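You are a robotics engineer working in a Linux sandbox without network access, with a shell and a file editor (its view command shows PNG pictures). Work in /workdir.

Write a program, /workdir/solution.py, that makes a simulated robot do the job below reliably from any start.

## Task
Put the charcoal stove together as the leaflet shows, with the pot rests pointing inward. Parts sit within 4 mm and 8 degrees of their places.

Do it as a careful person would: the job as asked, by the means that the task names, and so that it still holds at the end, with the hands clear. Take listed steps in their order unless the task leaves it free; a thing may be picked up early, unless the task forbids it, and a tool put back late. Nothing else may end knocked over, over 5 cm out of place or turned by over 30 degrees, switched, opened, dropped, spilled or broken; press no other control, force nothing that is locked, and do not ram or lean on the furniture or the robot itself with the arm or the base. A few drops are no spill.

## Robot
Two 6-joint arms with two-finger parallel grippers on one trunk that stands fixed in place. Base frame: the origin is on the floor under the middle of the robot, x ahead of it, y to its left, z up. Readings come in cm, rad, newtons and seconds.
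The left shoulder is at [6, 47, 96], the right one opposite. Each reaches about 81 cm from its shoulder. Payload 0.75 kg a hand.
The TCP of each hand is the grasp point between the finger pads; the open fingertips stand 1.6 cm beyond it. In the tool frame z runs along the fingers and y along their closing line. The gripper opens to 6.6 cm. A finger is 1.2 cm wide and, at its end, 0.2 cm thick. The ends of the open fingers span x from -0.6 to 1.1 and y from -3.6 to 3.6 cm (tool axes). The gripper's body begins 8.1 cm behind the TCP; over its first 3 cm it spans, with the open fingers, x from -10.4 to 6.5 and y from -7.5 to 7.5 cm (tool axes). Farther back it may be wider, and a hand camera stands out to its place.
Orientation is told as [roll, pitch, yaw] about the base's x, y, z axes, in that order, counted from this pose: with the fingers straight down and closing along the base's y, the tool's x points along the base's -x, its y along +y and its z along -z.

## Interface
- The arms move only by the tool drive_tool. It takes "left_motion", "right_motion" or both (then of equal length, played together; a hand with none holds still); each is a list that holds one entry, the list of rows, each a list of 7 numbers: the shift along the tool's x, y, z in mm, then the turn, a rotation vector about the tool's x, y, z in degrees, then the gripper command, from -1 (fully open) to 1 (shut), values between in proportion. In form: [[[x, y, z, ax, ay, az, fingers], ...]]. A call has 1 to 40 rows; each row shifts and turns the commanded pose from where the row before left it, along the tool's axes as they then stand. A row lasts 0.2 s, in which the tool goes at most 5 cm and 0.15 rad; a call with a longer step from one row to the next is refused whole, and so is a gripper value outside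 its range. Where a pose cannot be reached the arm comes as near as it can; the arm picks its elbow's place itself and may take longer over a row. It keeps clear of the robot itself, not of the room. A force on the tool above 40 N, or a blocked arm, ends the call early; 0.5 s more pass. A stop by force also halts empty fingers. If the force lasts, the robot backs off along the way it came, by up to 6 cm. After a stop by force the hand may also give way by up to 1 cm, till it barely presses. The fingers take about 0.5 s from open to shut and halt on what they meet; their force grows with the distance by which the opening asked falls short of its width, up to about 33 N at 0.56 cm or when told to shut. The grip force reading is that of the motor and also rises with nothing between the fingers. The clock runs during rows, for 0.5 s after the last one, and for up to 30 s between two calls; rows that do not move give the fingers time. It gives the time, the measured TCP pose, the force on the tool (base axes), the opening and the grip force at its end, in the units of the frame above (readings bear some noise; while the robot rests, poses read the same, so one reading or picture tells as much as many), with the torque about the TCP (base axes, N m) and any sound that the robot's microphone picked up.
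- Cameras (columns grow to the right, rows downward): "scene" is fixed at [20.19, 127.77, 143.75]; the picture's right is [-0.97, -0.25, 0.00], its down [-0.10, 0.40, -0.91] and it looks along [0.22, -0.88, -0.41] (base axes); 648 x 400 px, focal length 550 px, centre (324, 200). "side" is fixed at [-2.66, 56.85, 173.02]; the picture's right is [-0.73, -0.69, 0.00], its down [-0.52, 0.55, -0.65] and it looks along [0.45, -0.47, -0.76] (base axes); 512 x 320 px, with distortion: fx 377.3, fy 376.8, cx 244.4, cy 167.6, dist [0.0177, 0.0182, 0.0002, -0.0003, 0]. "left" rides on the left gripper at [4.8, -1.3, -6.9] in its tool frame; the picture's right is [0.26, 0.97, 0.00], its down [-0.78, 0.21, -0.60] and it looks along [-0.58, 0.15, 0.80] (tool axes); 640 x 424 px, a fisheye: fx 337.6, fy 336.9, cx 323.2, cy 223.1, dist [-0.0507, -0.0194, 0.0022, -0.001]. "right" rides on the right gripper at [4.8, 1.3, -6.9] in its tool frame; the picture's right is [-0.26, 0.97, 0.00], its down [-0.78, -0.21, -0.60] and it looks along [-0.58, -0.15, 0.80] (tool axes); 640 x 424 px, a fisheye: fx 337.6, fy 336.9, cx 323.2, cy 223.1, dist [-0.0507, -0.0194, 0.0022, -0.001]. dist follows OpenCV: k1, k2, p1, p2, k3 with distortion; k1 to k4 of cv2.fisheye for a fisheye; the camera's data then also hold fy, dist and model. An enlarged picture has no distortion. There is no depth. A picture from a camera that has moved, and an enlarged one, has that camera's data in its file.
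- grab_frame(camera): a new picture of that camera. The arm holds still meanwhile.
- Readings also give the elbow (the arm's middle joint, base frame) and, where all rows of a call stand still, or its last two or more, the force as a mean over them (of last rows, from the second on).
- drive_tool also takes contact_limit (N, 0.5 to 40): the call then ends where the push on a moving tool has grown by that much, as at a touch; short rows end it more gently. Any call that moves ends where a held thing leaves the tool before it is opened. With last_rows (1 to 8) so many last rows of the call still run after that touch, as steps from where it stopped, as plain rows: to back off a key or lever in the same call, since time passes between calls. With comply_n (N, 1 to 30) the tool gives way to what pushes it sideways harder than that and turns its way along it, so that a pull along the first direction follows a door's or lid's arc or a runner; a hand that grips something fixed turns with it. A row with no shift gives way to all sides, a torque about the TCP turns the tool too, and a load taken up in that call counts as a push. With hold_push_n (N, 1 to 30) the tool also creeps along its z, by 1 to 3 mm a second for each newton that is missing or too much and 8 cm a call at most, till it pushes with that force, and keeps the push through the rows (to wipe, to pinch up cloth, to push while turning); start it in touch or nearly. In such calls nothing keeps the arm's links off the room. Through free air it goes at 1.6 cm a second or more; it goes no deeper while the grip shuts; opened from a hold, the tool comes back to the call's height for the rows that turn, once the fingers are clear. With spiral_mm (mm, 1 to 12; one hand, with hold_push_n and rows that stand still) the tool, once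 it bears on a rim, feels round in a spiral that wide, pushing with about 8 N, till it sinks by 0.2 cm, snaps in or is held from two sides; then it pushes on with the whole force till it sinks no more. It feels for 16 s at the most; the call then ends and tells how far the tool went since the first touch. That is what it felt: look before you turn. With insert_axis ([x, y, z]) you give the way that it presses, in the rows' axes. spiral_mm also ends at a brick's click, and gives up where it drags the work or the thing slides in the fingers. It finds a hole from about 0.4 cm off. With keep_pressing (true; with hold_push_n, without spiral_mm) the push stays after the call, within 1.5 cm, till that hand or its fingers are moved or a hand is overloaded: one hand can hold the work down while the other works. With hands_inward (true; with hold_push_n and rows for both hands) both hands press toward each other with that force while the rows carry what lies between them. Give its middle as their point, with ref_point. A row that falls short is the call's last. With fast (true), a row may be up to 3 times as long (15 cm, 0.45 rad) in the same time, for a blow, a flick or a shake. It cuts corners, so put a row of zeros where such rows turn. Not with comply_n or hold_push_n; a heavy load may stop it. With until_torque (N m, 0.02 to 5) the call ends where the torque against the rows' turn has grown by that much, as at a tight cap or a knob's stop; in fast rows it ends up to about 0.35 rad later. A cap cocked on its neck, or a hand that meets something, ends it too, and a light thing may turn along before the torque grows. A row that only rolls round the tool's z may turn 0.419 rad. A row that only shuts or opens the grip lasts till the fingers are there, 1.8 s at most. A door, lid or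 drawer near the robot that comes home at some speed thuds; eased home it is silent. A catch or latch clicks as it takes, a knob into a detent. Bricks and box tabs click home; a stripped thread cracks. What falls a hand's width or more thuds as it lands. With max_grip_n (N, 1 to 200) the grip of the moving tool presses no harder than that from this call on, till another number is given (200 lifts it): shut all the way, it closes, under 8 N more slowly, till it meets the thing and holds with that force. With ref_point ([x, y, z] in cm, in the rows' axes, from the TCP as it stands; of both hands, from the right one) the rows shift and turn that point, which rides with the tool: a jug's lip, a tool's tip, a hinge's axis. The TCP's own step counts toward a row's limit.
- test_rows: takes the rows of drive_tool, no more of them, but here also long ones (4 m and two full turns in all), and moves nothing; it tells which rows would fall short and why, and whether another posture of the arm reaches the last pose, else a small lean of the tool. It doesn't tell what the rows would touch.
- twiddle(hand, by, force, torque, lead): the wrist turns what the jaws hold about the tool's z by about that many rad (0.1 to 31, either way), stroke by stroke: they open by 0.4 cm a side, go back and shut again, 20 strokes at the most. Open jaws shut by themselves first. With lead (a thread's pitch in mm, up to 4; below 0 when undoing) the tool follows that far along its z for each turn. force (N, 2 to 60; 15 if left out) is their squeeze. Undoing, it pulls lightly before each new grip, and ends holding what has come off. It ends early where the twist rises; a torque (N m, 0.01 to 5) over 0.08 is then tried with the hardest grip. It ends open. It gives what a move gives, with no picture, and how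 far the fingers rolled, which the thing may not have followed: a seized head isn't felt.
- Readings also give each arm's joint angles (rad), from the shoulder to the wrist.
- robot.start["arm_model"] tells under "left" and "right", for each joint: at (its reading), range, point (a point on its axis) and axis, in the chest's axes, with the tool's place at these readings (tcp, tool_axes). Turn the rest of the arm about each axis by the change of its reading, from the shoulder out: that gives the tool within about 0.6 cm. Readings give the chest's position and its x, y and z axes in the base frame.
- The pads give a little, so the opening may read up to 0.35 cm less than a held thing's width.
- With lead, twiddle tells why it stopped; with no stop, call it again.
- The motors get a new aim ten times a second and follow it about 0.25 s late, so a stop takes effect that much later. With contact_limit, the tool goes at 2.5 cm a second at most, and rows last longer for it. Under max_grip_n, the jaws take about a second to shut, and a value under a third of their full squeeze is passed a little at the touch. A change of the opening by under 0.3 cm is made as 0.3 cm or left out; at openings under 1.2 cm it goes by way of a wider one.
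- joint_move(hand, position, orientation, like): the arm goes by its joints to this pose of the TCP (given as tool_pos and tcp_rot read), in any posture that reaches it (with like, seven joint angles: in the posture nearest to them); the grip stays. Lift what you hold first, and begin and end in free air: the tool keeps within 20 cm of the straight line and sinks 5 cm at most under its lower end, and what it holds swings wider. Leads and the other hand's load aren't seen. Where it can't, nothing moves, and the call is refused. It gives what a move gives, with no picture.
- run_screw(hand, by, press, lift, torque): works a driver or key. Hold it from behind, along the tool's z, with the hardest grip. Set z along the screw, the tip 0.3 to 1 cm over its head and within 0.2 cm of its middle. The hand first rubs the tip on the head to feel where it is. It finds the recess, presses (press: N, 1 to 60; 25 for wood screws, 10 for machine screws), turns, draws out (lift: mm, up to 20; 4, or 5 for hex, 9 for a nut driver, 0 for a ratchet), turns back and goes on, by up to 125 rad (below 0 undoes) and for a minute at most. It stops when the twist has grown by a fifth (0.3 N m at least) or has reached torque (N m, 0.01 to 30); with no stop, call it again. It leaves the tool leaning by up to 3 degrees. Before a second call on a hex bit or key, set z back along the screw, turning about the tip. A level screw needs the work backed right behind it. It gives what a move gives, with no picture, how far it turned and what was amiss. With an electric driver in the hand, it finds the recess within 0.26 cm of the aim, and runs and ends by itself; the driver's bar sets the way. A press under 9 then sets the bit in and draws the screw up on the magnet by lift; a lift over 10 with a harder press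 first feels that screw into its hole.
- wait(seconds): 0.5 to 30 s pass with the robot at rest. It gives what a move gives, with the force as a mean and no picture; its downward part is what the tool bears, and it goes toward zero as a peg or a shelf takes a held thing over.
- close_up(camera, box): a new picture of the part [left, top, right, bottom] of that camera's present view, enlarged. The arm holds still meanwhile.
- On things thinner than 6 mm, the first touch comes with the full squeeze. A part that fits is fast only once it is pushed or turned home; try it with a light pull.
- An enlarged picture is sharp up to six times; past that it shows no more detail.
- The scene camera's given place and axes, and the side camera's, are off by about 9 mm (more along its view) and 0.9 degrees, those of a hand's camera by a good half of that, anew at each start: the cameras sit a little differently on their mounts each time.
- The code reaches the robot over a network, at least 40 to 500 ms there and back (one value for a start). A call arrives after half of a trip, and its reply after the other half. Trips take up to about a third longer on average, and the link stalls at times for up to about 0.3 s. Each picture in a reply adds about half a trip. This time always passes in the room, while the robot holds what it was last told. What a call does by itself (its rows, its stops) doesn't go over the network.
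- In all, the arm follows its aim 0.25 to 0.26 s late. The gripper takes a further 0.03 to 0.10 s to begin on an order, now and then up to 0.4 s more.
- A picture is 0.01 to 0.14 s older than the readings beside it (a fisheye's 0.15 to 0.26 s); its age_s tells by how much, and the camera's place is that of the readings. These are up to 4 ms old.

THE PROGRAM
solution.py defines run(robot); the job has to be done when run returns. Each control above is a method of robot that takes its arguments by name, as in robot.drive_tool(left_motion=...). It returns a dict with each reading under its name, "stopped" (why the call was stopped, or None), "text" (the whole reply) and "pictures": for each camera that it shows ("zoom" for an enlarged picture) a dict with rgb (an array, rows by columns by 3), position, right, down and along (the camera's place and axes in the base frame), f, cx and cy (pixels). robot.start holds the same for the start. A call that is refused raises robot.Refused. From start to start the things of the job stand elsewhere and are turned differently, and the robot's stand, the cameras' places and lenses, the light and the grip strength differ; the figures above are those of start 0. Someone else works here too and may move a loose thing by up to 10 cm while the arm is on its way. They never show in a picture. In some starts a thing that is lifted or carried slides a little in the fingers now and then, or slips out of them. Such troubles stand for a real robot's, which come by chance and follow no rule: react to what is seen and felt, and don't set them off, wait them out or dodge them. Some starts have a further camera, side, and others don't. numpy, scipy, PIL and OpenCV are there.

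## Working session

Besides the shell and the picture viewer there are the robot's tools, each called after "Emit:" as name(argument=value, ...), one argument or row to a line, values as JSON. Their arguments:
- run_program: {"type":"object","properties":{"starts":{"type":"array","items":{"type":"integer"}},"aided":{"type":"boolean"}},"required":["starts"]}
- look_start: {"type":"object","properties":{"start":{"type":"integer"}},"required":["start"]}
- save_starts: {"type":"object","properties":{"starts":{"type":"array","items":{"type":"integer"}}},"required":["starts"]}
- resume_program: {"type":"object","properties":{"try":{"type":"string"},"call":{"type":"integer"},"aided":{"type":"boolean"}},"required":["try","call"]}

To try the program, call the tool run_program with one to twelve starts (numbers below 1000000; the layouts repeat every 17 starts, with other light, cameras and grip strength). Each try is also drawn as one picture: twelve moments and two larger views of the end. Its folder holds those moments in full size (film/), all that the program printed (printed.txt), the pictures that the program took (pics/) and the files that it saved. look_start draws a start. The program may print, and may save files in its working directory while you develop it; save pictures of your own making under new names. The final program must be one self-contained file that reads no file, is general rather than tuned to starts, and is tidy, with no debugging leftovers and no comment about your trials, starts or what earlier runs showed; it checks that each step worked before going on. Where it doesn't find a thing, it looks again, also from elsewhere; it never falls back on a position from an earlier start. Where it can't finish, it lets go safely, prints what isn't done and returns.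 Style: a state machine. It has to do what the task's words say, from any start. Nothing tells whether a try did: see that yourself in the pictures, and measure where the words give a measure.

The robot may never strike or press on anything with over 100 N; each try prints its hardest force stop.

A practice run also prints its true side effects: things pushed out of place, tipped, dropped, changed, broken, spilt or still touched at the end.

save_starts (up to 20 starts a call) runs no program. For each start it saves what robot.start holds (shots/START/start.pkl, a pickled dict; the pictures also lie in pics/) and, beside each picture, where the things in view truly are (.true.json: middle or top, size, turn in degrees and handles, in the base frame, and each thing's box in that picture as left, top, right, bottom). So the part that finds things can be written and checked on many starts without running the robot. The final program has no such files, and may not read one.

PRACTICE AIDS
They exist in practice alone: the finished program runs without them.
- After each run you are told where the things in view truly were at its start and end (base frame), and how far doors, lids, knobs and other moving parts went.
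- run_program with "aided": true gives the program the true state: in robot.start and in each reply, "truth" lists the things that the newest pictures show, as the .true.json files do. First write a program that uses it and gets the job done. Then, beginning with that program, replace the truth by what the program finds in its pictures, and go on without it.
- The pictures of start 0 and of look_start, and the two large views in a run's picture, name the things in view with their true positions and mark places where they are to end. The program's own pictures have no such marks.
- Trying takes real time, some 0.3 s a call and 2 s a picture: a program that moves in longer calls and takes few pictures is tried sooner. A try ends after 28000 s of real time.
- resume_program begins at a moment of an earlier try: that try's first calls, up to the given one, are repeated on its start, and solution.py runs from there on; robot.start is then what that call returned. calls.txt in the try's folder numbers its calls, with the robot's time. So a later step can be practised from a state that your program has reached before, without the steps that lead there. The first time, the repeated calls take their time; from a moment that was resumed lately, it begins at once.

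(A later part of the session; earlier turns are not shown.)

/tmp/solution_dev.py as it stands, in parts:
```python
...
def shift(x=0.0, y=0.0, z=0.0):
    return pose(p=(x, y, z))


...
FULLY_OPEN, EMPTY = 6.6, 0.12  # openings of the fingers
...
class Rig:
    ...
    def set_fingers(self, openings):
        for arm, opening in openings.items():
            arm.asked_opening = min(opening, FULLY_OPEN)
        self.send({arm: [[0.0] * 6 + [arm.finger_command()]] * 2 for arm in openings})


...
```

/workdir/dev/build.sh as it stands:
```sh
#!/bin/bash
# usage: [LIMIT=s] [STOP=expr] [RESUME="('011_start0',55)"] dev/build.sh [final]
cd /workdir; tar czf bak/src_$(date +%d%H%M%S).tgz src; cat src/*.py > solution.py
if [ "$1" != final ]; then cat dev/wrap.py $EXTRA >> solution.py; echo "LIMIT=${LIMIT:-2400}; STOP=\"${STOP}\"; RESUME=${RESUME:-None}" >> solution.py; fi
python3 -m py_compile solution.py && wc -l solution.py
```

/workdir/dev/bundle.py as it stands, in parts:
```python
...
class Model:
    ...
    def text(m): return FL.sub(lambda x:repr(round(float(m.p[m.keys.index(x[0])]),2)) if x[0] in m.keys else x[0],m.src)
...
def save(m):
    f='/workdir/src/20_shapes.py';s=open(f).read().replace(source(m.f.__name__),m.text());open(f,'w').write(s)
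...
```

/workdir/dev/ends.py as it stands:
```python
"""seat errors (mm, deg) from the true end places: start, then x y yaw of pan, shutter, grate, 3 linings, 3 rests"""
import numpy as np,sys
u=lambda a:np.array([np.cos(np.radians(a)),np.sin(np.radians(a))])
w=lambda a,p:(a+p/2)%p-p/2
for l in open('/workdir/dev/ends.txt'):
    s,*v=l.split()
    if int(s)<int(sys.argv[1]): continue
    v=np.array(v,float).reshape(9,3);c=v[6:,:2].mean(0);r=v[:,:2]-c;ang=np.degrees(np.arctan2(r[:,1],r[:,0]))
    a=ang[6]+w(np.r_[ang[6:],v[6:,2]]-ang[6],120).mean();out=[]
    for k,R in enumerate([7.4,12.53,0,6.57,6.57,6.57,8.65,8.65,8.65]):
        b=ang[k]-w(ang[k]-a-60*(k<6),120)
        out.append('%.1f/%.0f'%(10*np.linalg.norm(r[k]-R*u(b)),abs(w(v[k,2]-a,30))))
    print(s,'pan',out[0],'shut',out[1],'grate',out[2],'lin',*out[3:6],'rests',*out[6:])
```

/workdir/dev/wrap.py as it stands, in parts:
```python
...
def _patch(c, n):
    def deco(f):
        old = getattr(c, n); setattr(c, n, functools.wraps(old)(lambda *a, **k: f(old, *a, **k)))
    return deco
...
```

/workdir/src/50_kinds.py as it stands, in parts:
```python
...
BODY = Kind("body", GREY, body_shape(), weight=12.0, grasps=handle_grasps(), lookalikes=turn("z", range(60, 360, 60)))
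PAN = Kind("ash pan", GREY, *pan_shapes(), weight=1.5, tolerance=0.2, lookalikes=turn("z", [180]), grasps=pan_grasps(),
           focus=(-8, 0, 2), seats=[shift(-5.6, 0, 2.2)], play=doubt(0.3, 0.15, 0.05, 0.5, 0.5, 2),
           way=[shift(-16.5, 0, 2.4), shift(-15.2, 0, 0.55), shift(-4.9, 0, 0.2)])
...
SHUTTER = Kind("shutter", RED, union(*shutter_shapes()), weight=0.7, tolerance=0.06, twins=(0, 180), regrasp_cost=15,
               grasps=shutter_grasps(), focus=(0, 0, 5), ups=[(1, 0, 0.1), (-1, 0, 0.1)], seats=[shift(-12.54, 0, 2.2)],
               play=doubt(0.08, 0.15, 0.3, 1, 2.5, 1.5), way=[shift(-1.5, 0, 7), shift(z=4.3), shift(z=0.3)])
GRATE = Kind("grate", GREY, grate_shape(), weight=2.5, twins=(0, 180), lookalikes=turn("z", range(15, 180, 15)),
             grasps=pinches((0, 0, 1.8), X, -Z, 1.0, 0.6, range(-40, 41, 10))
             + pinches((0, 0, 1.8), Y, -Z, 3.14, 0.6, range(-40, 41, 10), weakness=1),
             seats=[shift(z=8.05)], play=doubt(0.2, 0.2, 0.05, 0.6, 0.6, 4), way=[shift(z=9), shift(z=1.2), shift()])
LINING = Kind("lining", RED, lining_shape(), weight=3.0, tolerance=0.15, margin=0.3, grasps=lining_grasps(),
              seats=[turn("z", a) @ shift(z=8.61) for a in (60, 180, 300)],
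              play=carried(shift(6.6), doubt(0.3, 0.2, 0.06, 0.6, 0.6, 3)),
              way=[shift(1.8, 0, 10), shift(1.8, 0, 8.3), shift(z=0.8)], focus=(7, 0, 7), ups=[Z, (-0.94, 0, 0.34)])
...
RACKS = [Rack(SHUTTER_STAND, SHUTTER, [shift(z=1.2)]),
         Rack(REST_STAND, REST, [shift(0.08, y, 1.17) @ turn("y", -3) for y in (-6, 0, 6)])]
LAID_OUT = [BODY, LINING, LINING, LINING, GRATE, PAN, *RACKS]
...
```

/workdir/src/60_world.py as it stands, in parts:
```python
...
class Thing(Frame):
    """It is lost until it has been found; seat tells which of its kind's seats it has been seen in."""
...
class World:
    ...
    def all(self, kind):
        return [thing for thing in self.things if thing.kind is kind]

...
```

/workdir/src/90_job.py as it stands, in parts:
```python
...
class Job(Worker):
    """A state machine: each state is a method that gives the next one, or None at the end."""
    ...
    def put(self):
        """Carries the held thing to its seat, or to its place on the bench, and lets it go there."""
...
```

```bash
cd /workdir && cat >> dev/ends.txt <<'E'
108 29.4 -7.9 -55 25.2 -10.6 126 35.4 -3.3 -54 30.1 -7.2 -142 41.1 -6.2 -24 34.6 2.9 96 36.2 -12.0 -84 27.5 0.0 156 42.3 1.6 36
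110 30.8 -2.8 -135 27.2 0.8 45 36.1 -7.9 -136 42.4 -6.3 15 34.6 -14.3 -104 31.6 -3.2 135 27.8 -10.1 -165 42.1 -14.0 -45 38.4 0.4 75
111 30.3 -7.0 -54 26.3 -10.1 126 36.5 -2.8 126 42.3 -5.6 -25 31.2 -6.6 -142 35.8 3.6 95 43.4 2.2 36 37.3 -11.3 -84 28.5 0.7 156
112 30.6 -0.8 -126 26.5 2.4 54 36.8 -5.0 -126 36.0 -11.4 -98 31.5 -1.1 144 42.6 -2.0 26 28.9 -8.5 -156 43.7 -9.9 -36 37.6 3.7 84
113 33.9 -0.6 -136 30.5 3.1 -136 39.2 -5.8 43 45.5 -4.1 15 37.3 -12.1 -107 34.5 -1.1 133 45.0 -12.0 -46 30.8 -7.8 -166 41.6 2.4 74
114 30.3 -1.7 -135 26.9 2.0 -135 35.6 -6.8 -135 33.9 -13.0 -106 41.8 -5.1 15 31.0 -2.3 136 41.7 -12.9 -45 27.3 -9.1 -165 37.8 1.5 75
115 29.5 -8.2 -55 25.5 -11.2 126 35.7 -4.1 125 34.9 2.3 95 41.5 -6.9 -26 30.3 -7.7 -145 36.4 -12.6 -84 27.8 -0.5 156 42.5 0.9 36
116 31.2 -2.5 -137 27.6 1.1 44 36.2 -8.1 43 33.9 -14.2 -108 31.6 -3.2 131 42.4 -6.4 16 27.7 -9.9 -167 42.0 -14.2 -47 38.5 0.3 73
117 38.1 -10.4 -63 33.7 -12.7 -63 44.9 -7.1 116 39.2 -10.1 -154 45.3 -0.7 87 50.3 -10.7 -33 44.4 -15.7 -94 37.7 -2.4 146 52.6 -3.4 26
118 33.5 -10.1 -72 28.6 -11.7 -72 40.5 -7.8 -72 45.2 -12.1 -42 34.4 -9.7 -163 41.7 -1.3 79 38.7 -16.1 -102 34.1 -2.0 138 48.6 -5.0 18
119 33.3 -8.1 -55 29.2 -11.0 126 39.3 -3.6 126 38.5 2.6 95 34.1 -7.5 -145 45.2 -6.3 -23 31.4 -0.2 156 40.1 -12.2 -84 46.2 1.4 36
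E
dev/py ends.py 108; grep -n "joint_move" runs/049_start109/calls.txt; cat > dev/pics.py <<'E'
"""pics.py run cols width first last [step]: a try's own pictures"""
from PIL import Image, ImageDraw
import glob,sys
run,cols,w,a,b,*st=sys.argv[1],*map(int,sys.argv[2:]);n=lambda f:int(f.split('/')[-1].split('_')[0]);h=w*424//640
fs=[f for f in sorted(glob.glob(f'/workdir/runs/{run}/pics/*t.png'),key=n) if a<=n(f)<=b][::st[0] if st else 1][:20]
W=Image.new('RGB',(w*cols,h*-(-len(fs)//cols)))
for k,f in enumerate(fs):
    im=Image.open(f).convert('RGB').point(lambda v:255*(v/255)**.7).resize((w,h)); ImageDraw.Draw(im).text((5,5),f.split('/')[-1],fill='yellow'); W.paste(im,(w*(k%cols),h*(k//cols)))
W.save('/workdir/pics/a.png')
E
ls runs/049_start109/pics/*.png | wc -l; ls runs/049_start109/pics | sort -n | tail -2
```

```text
108 pan 1.0/1 shut 2.3/0 grate 1.8/0 lin 1.5/2 2.4/0 1.7/0 rests 0.8/0 0.9/0 0.4/0
110 pan 1.7/0 shut 2.0/0 grate 0.0/1 lin 1.0/0 2.3/1 1.4/0 rests 0.6/0 1.0/0 0.6/0
111 pan 1.8/0 shut 0.7/0 grate 1.0/0 lin 1.6/1 1.3/2 1.6/1 rests 0.8/0 1.0/0 0.3/0
112 pan 2.6/0 shut 0.7/0 grate 1.2/0 lin 0.8/2 1.0/0 2.4/2 rests 0.8/0 0.8/0 0.1/0
113 pan 1.9/0 shut 1.6/0 grate 0.7/1 lin 1.5/1 0.1/1 1.1/1 rests 1.2/0 0.9/0 1.1/0
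114 pan 1.1/0 shut 1.8/0 grate 0.3/0 lin 1.8/1 1.4/0 1.2/1 rests 0.5/0 0.5/0 0.3/0
115 pan 2.0/1 shut 2.1/0 grate 1.4/1 lin 1.7/1 1.5/2 2.2/1 rests 0.8/0 1.2/0 1.2/0
116 pan 2.0/0 shut 1.5/1 grate 2.1/0 lin 2.7/1 0.6/2 0.7/3 rests 0.6/0 0.4/0 0.8/0
117 pan 1.6/1 shut 0.4/1 grate 0.7/0 lin 2.0/0 1.0/1 1.4/1 rests 1.2/0 0.5/0 0.8/0
118 pan 1.2/0 shut 1.1/0 grate 1.1/0 lin 1.6/0 1.8/1 1.2/1 rests 0.7/0 1.0/0 0.9/0
119 pan 1.0/1 shut 1.1/0 grate 0.9/0 lin 2.7/1 1.8/1 0.5/1 rests 0.9/0 0.8/0 0.4/0
49:49 101.4 s joint_move
175:175 297.7 s joint_move
244
703_left.json
703_left.png
```

View /workdir/runs/049_start109/film.png

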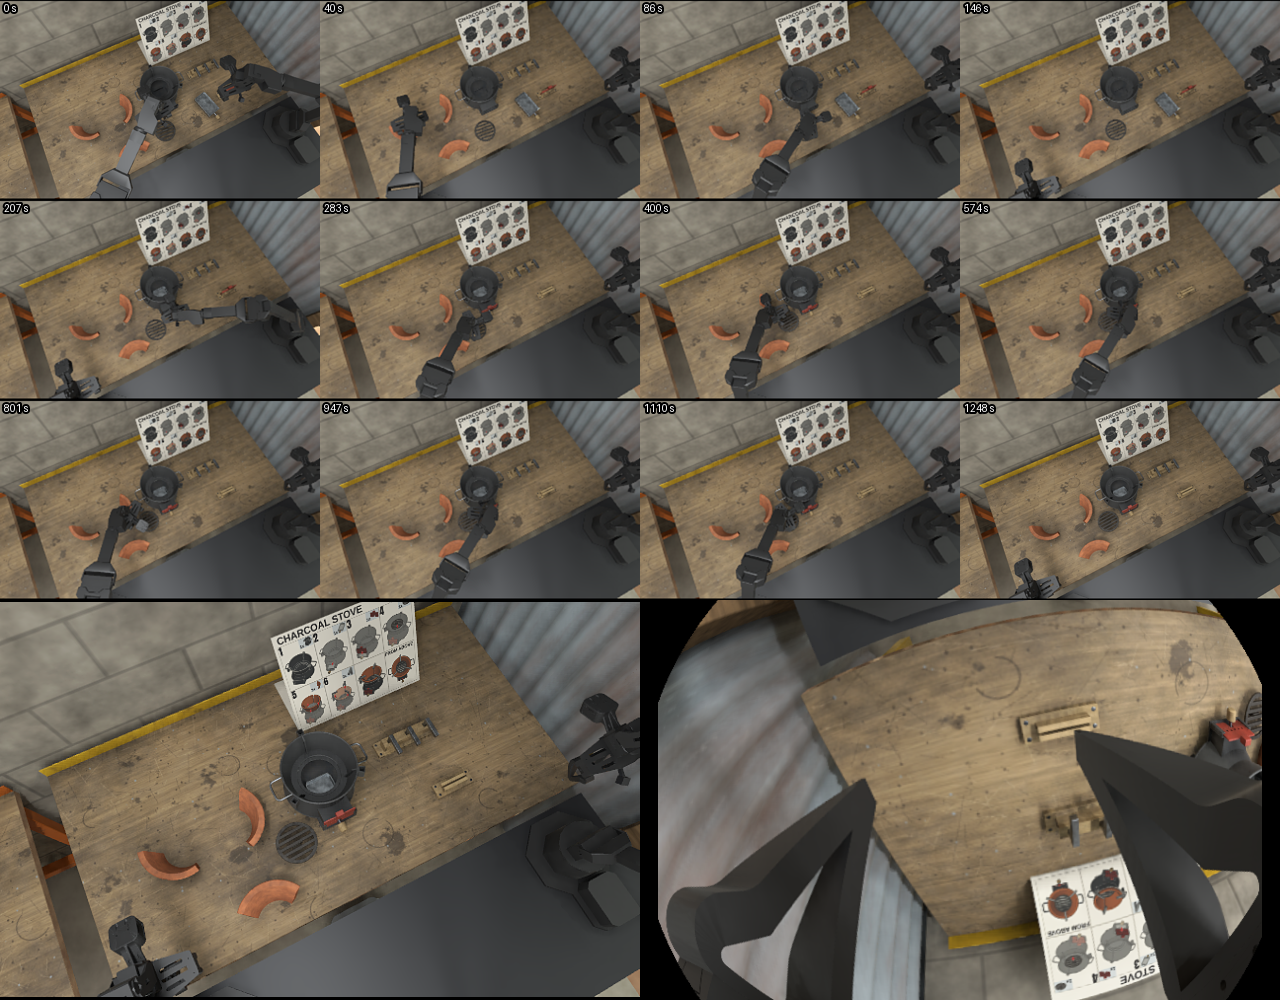

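```bash
cd /workdir && dev/py pics.py 049_start109 3 480 172 222 1
```

```text
(no output)
```

View /workdir/pics/a.png

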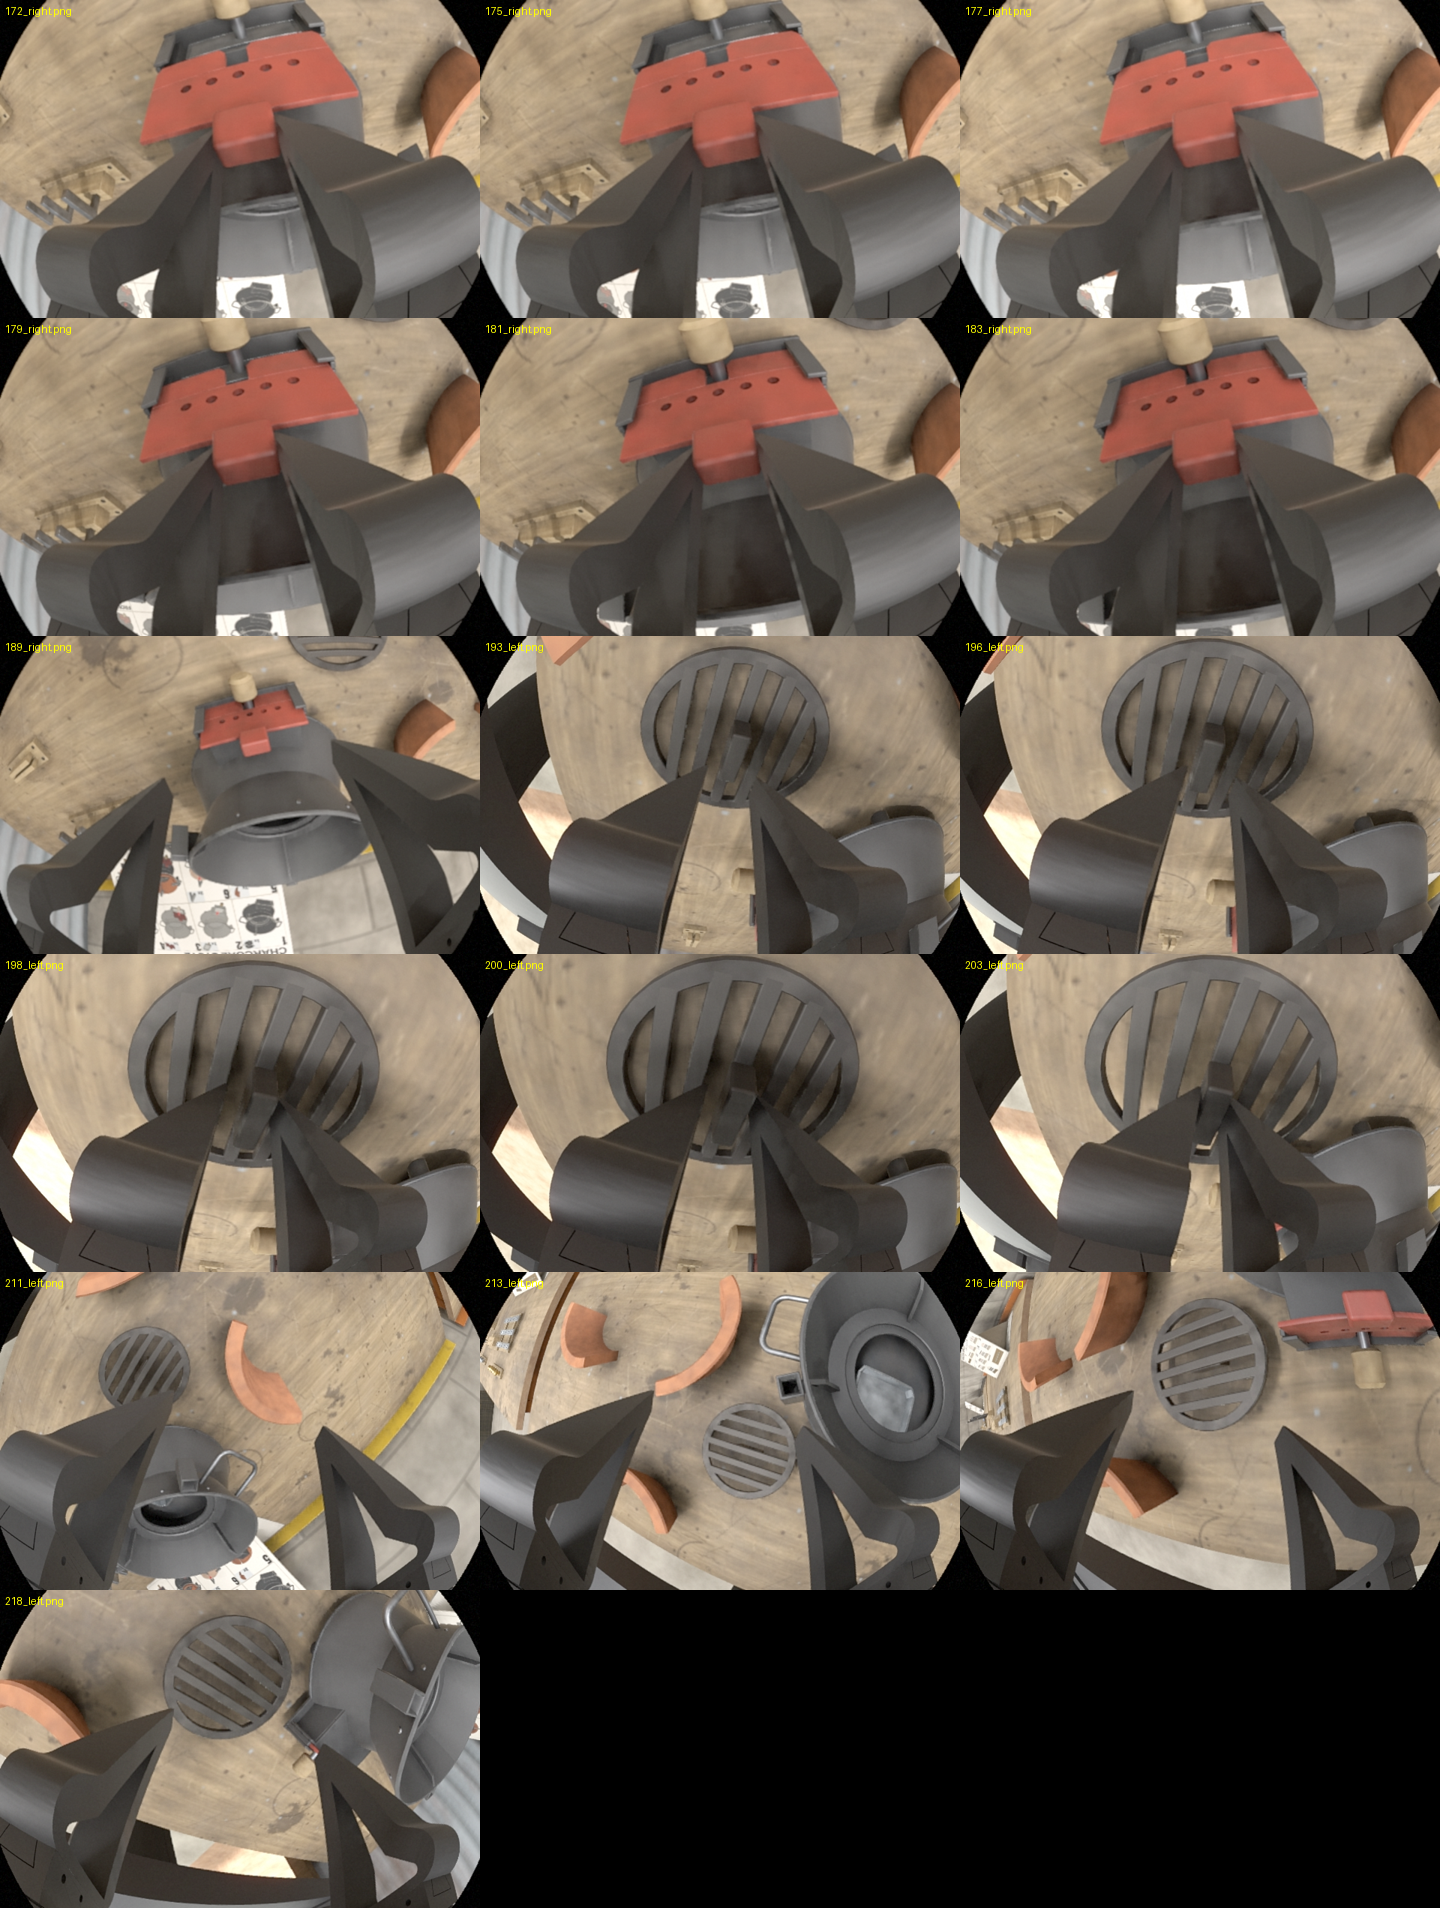

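```bash
cd /workdir && sed -n 172,186p runs/049_start109/calls.txt; cat dev/x_drop.py; cat dev/d_hunt.py | head -40; cat > dev/x_capsized.py <<'E'
RACKS[:] = RACKS[1:]; LAID_OUT[:] = [BODY, LINING, LINING, LINING, GRATE, *RACKS]; Job.STRICT_SURVEYS = 0
@_patch(World, 'find')
def _(old, W, h, v, x, *a): return (0.0, None, None) if x.kind is GRATE and W.on_bench is None else old(W, h, v, x, *a)
@_patch(Worker, 'search')
def _(old, J, x): return False if x.kind is GRATE and J.world.on_bench is None else old(J, x)
if not RESUME:
    @_patch(Job, 'survey')
    def _(old, J):
        J.rig.set_fingers({a: FULLY_OPEN for a in J.rig.arms}); r = old(J); W = J.world
        for k in (PAN, SHUTTER):
            x = Thing(k, W.body); x.put(W.body, k.seats[0], k.play); x.lost, x.seat = False, 0; W.things.append(x)
        W.all(GRATE)[0].local = shift(42, 10, 0)
        return r
E
LIMIT=600 STOP="state=='pick'" EXTRA=dev/x_capsized.py dev/build.sh
```

```text
172 292.2 s drive_tool
173 292.4 s grab_frame
174 296.8 s drive_tool
175 297.7 s joint_move
176 299.0 s drive_tool
177 301.1 s drive_tool
178 303.8 s drive_tool
179 305.3 s drive_tool
180 305.5 s grab_frame
181 311.7 s drive_tool
182 311.9 s grab_frame
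183 321.4 s drive_tool
184 321.6 s grab_frame
185 326.3 s drive_tool
186 326.5 s grab_frame

def _drops(J):
    W = J.world; rnd = np.random.default_rng(int(W.body.pose[0, 3] * 100))
    for x in W.all(SHUTTER) + W.all(REST) + W.all(GRATE) + W.all(LINING)[:2]:
        try:
            c = J.planner.pick_costs(x)
            if np.isinf(c.min()): continue
            i, k = divmod(c.argmin(), c.shape[1]); h = W.hands[i]
            J.plan = Plan(0, x, h, x.kind.grasps[k], x.kind.widths[k], W.bench, way_down(x.local))
            J.pick()
            f = rnd.choice([0.0, .15, .3, .5, .7, .9]) + rnd.uniform(0, .1)
            d = apply(W.body.pose @ x.kind.seats[-1] @ x.kind.way[0], x.kind.middle) - x.middle
            J.travel(h, h.joints(shift(*d * (f, f, min(1, 2 * f))) @ h.pose))
            J.rig.set_fingers({h.arm: h.arm.opening + 0.8}); h.arm.load = 0.
            x.hand_to(W.bench); x.lost = True; eyes = []; p = np.r_[x.middle[:2], 77.]
            LOG('DROP', x.kind.name, '%.2f' % f, x.middle); pickle.dump((SPY.n, 'drop', x.kind.name, x.pose, W.bench.pose), _rec)
            for _ in range(3):
                h = J.aim(p, 28, avoid=eyes); eyes.append(h.camera.pose[:3, 3]); W.look(h, W.known())
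        except J.mishaps as e: LOG('TROUBLE', e); J.trouble = e; J.recover()
Job.choose = _drops
from h_lib import *
D=pickle.load(open('drops.pkl','rb'))+pickle.load(open('hunts.pkl','rb'));ims=[]
for i in map(int,sys.argv[2:]):
    d=D[i]
    if not d['truth']: continue
    x=NS(kind=kind_of(d['name']));t0=time.time();S=[]
    for rec in d['recs'][:2]: W,h=fake(d.get('bench'),rec);S.append(Sight(W,h,view_of(rec),x))
    c=np.array(d['truth']['centre']);H=Hunt(W,x,S,apply(d['T'],x.kind.middle) if 'T' in d else c+(-4,3,0),18);F=H.finds();w,M,T=F[0]
    err=lambda T:min(norm(apply(T,x.kind.middle)-t['centre']) for t in d.get('all',[d['truth']]))
    print(i,d['name'],'err %.1f'%err(T),'tilt %.0f/%s'%(tilt_of(T),d['truth']['tilt']),'w %.1f'%w,M,*['(%.1f e%.0f)'%(w,err(T)) for w,M,T in F[1:3]],'%.0fs'%(time.time()-t0),flush=True)
    ims.append(tile(H,T,M.argmax(),str(i)))
mont(ims,6,'/workdir/pics/%s.png'%sys.argv[1])
2594 solution.py
```

Emit:
resume_program(
  try="049_start109",
  call=175,
  aided=true,
)

```text
start 109: the program crashed; ended at 298 s after 0 calls; force stops 0; side effects: none; picture: runs/050_start109/film.png
truly, at the start (base frame, cm): ash pan middle [33.5, -21.0, 75.2], turned -79.0 degrees; air shutter middle [37.0, -35.0, 78.9], turned -90.0 degrees; cast grate middle [32.8, 7.2, 75.2], turned -97.0 degrees; clay lining middle [52.4, 21.3, 77.8], turned -103.0 degrees; clay lining middle [49.9, 46.1, 77.8], turned 138.0 degrees; clay lining middle [31.0, 26.1, 77.8], turned -4.0 degrees; pot rest middle [53.4, -24.0, 78.5], turned 0.0 degrees; pot rest middle [53.4, -30.0, 78.5], turned 0.0 degrees; pot rest middle [53.4, -36.0, 78.5], turned 0.0 degrees; stove body middle [53.5, 0.0, 81.3], turned -90.0 degrees
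truly, at the end (base frame, cm): ash pan middle [46.7, 0.1, 77.4], turned -90.0 degrees; air shutter middle [41.7, 0.0, 79.9], turned -90.0 degrees; cast grate middle [41.4, 13.2, 75.2], turned 93.0 degrees; clay lining middle [52.4, 21.3, 77.8], turned -103.0 degrees; clay lining middle [49.9, 46.1, 77.8], turned 138.0 degrees; clay lining middle [31.0, 26.1, 77.8], turned -4.0 degrees; pot rest middle [53.4, -24.0, 78.5], turned 0.0 degrees; pot rest middle [53.4, -30.0, 78.5], turned 0.0 degrees; pot rest middle [53.4, -36.0, 78.5], turned 0.0 degrees; stove body middle [53.5, -0.1, 81.3], turned -90.0 degrees
Traceback (most recent call last):
  File "solution.py", line 2586, in <module>
    if not RESUME:
           ^^^^^^
NameError: name 'RESUME' is not defined
```

```bash
cd /workdir && cp bak/final_048.py solution.py && ls src dev bak runs | head -150 && wc -l src/*.py && cat dev/build.sh && cat dev/x_capsized.py
```

```text
bak:
final_028.py
final_031.py
final_034.py
final_038.py
final_044.py
final_048.py
src_01001711.tgz
src_01010053.tgz
src_01010211.tgz
src_01010636.tgz
src_01011213.tgz
src_01022944.tgz
src_01024123.tgz
src_01025954.tgz
src_01030413.tgz
src_01051724.tgz
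src_01061726.tgz
src_01070301.tgz
src_01074517.tgz
src_01083144.tgz
src_01083619.tgz
src_01090121.tgz
src_01092602.tgz
src_01101514.tgz
src_01110708.tgz
src_01114614.tgz
src_01122815.tgz
src_01123517.tgz
src_01130530.tgz
src_01152401.tgz
src_01152413.tgz
src_01160614.tgz
src_01162726.tgz
src_01171252.tgz
src_01175753.tgz
src_01180327.tgz
src_01182749.tgz
src_01183111.tgz
src_01184825.tgz
src_01185022.tgz
src_01191647.tgz
src_01200533.tgz
src_01201037.tgz
src_01201312.tgz
src_01201606.tgz
src_01210525.tgz
src_026
src_31235859.tgz

dev:
a_bias.py
a_err.py
a_err2.py
a_find.py
a_seat.py
a_stiff.py
a_vis.py
a_vis2.py
b_body.py
b_pan.py
b_parts.py
b_rest.py
b_shut.py
body1.pkl
build.sh
bundle.py
closeups.py
cmp.py
d.sh
d_hunt.py
d_mask.py
d_set.py
drops.pkl
ed.py
ends.py
ends.txt
err.pkl
f_body.py
f_body3.py
f_finger.py
f_parts.py
fingers.pkl
g_hold.py
g_joint.py
g_moved.py
g_phantom.py
g_play.py
g_self.py
geom_old.py
h_lib.py
hunts.pkl
judge.py
kin0.py
l_rel.py
lib.py
m_edge.py
m_ortho.py
mfit.py
mont.py
mount4.pkl
mv.py
p_brim.py
p_drop.py
p_foot.py
p_plan.py
p_st.py
p_top.py
pics.py
pp.py
py
r_drift.py
r_free.py
r_lin.py
r_off.py
r_pitch.py
r_pivot.py
r_replay.py
r_show.py
r_side.py
r_stat.py
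r_survey.py
r_zoom.py
s.sh
show.py
slides.py
t.py
v1.py
v2.py
v3.py
v4.py
v5.py
wrap.py
x_body.py
x_capsized.py
x_close.py
x_collect.py
x_drop.py
x_few.py
x_fine.py
x_inward.py
x_lenient.py
x_pan.py
x_phantom.py
x_refit.py
x_rest.py
x_slip.py

runs:
002_start0
   229 src/10_geom.py
    98 src/20_shapes.py
   235 src/30_vision.py
   197 src/40_arm.py
   209 src/50_kinds.py
   454 src/60_world.py
   159 src/65_hunt.py
   272 src/70_plan.py
    72 src/75_station.py
   253 src/80_moves.py
   307 src/90_job.py
  2485 total
#!/bin/bash
# usage: [LIMIT=s] [STOP=expr] [RESUME="('011_start0',55)"] dev/build.sh [final]
cd /workdir; tar czf bak/src_$(date +%d%H%M%S).tgz src; cat src/*.py > solution.py
if [ "$1" != final ]; then cat dev/wrap.py $EXTRA >> solution.py; echo "LIMIT=${LIMIT:-2400}; STOP=\"${STOP}\"; RESUME=${RESUME:-None}" >> solution.py; fi
python3 -m py_compile solution.py && wc -l solution.py
RACKS[:] = RACKS[1:]; LAID_OUT[:] = [BODY, LINING, LINING, LINING, GRATE, *RACKS]; Job.STRICT_SURVEYS = 0
@_patch(World, 'find')
def _(old, W, h, v, x, *a): return (0.0, None, None) if x.kind is GRATE and W.on_bench is None else old(W, h, v, x, *a)
@_patch(Worker, 'search')
def _(old, J, x): return False if x.kind is GRATE and J.world.on_bench is None else old(J, x)
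if not RESUME:
    @_patch(Job, 'survey')
    def _(old, J):
        J.rig.set_fingers({a: FULLY_OPEN for a in J.rig.arms}); r = old(J); W = J.world
        for k in (PAN, SHUTTER):
            x = Thing(k, W.body); x.put(W.body, k.seats[0], k.play); x.lost, x.seat = False, 0; W.things.append(x)
        W.all(GRATE)[0].local = shift(42, 10, 0)
        return r
```

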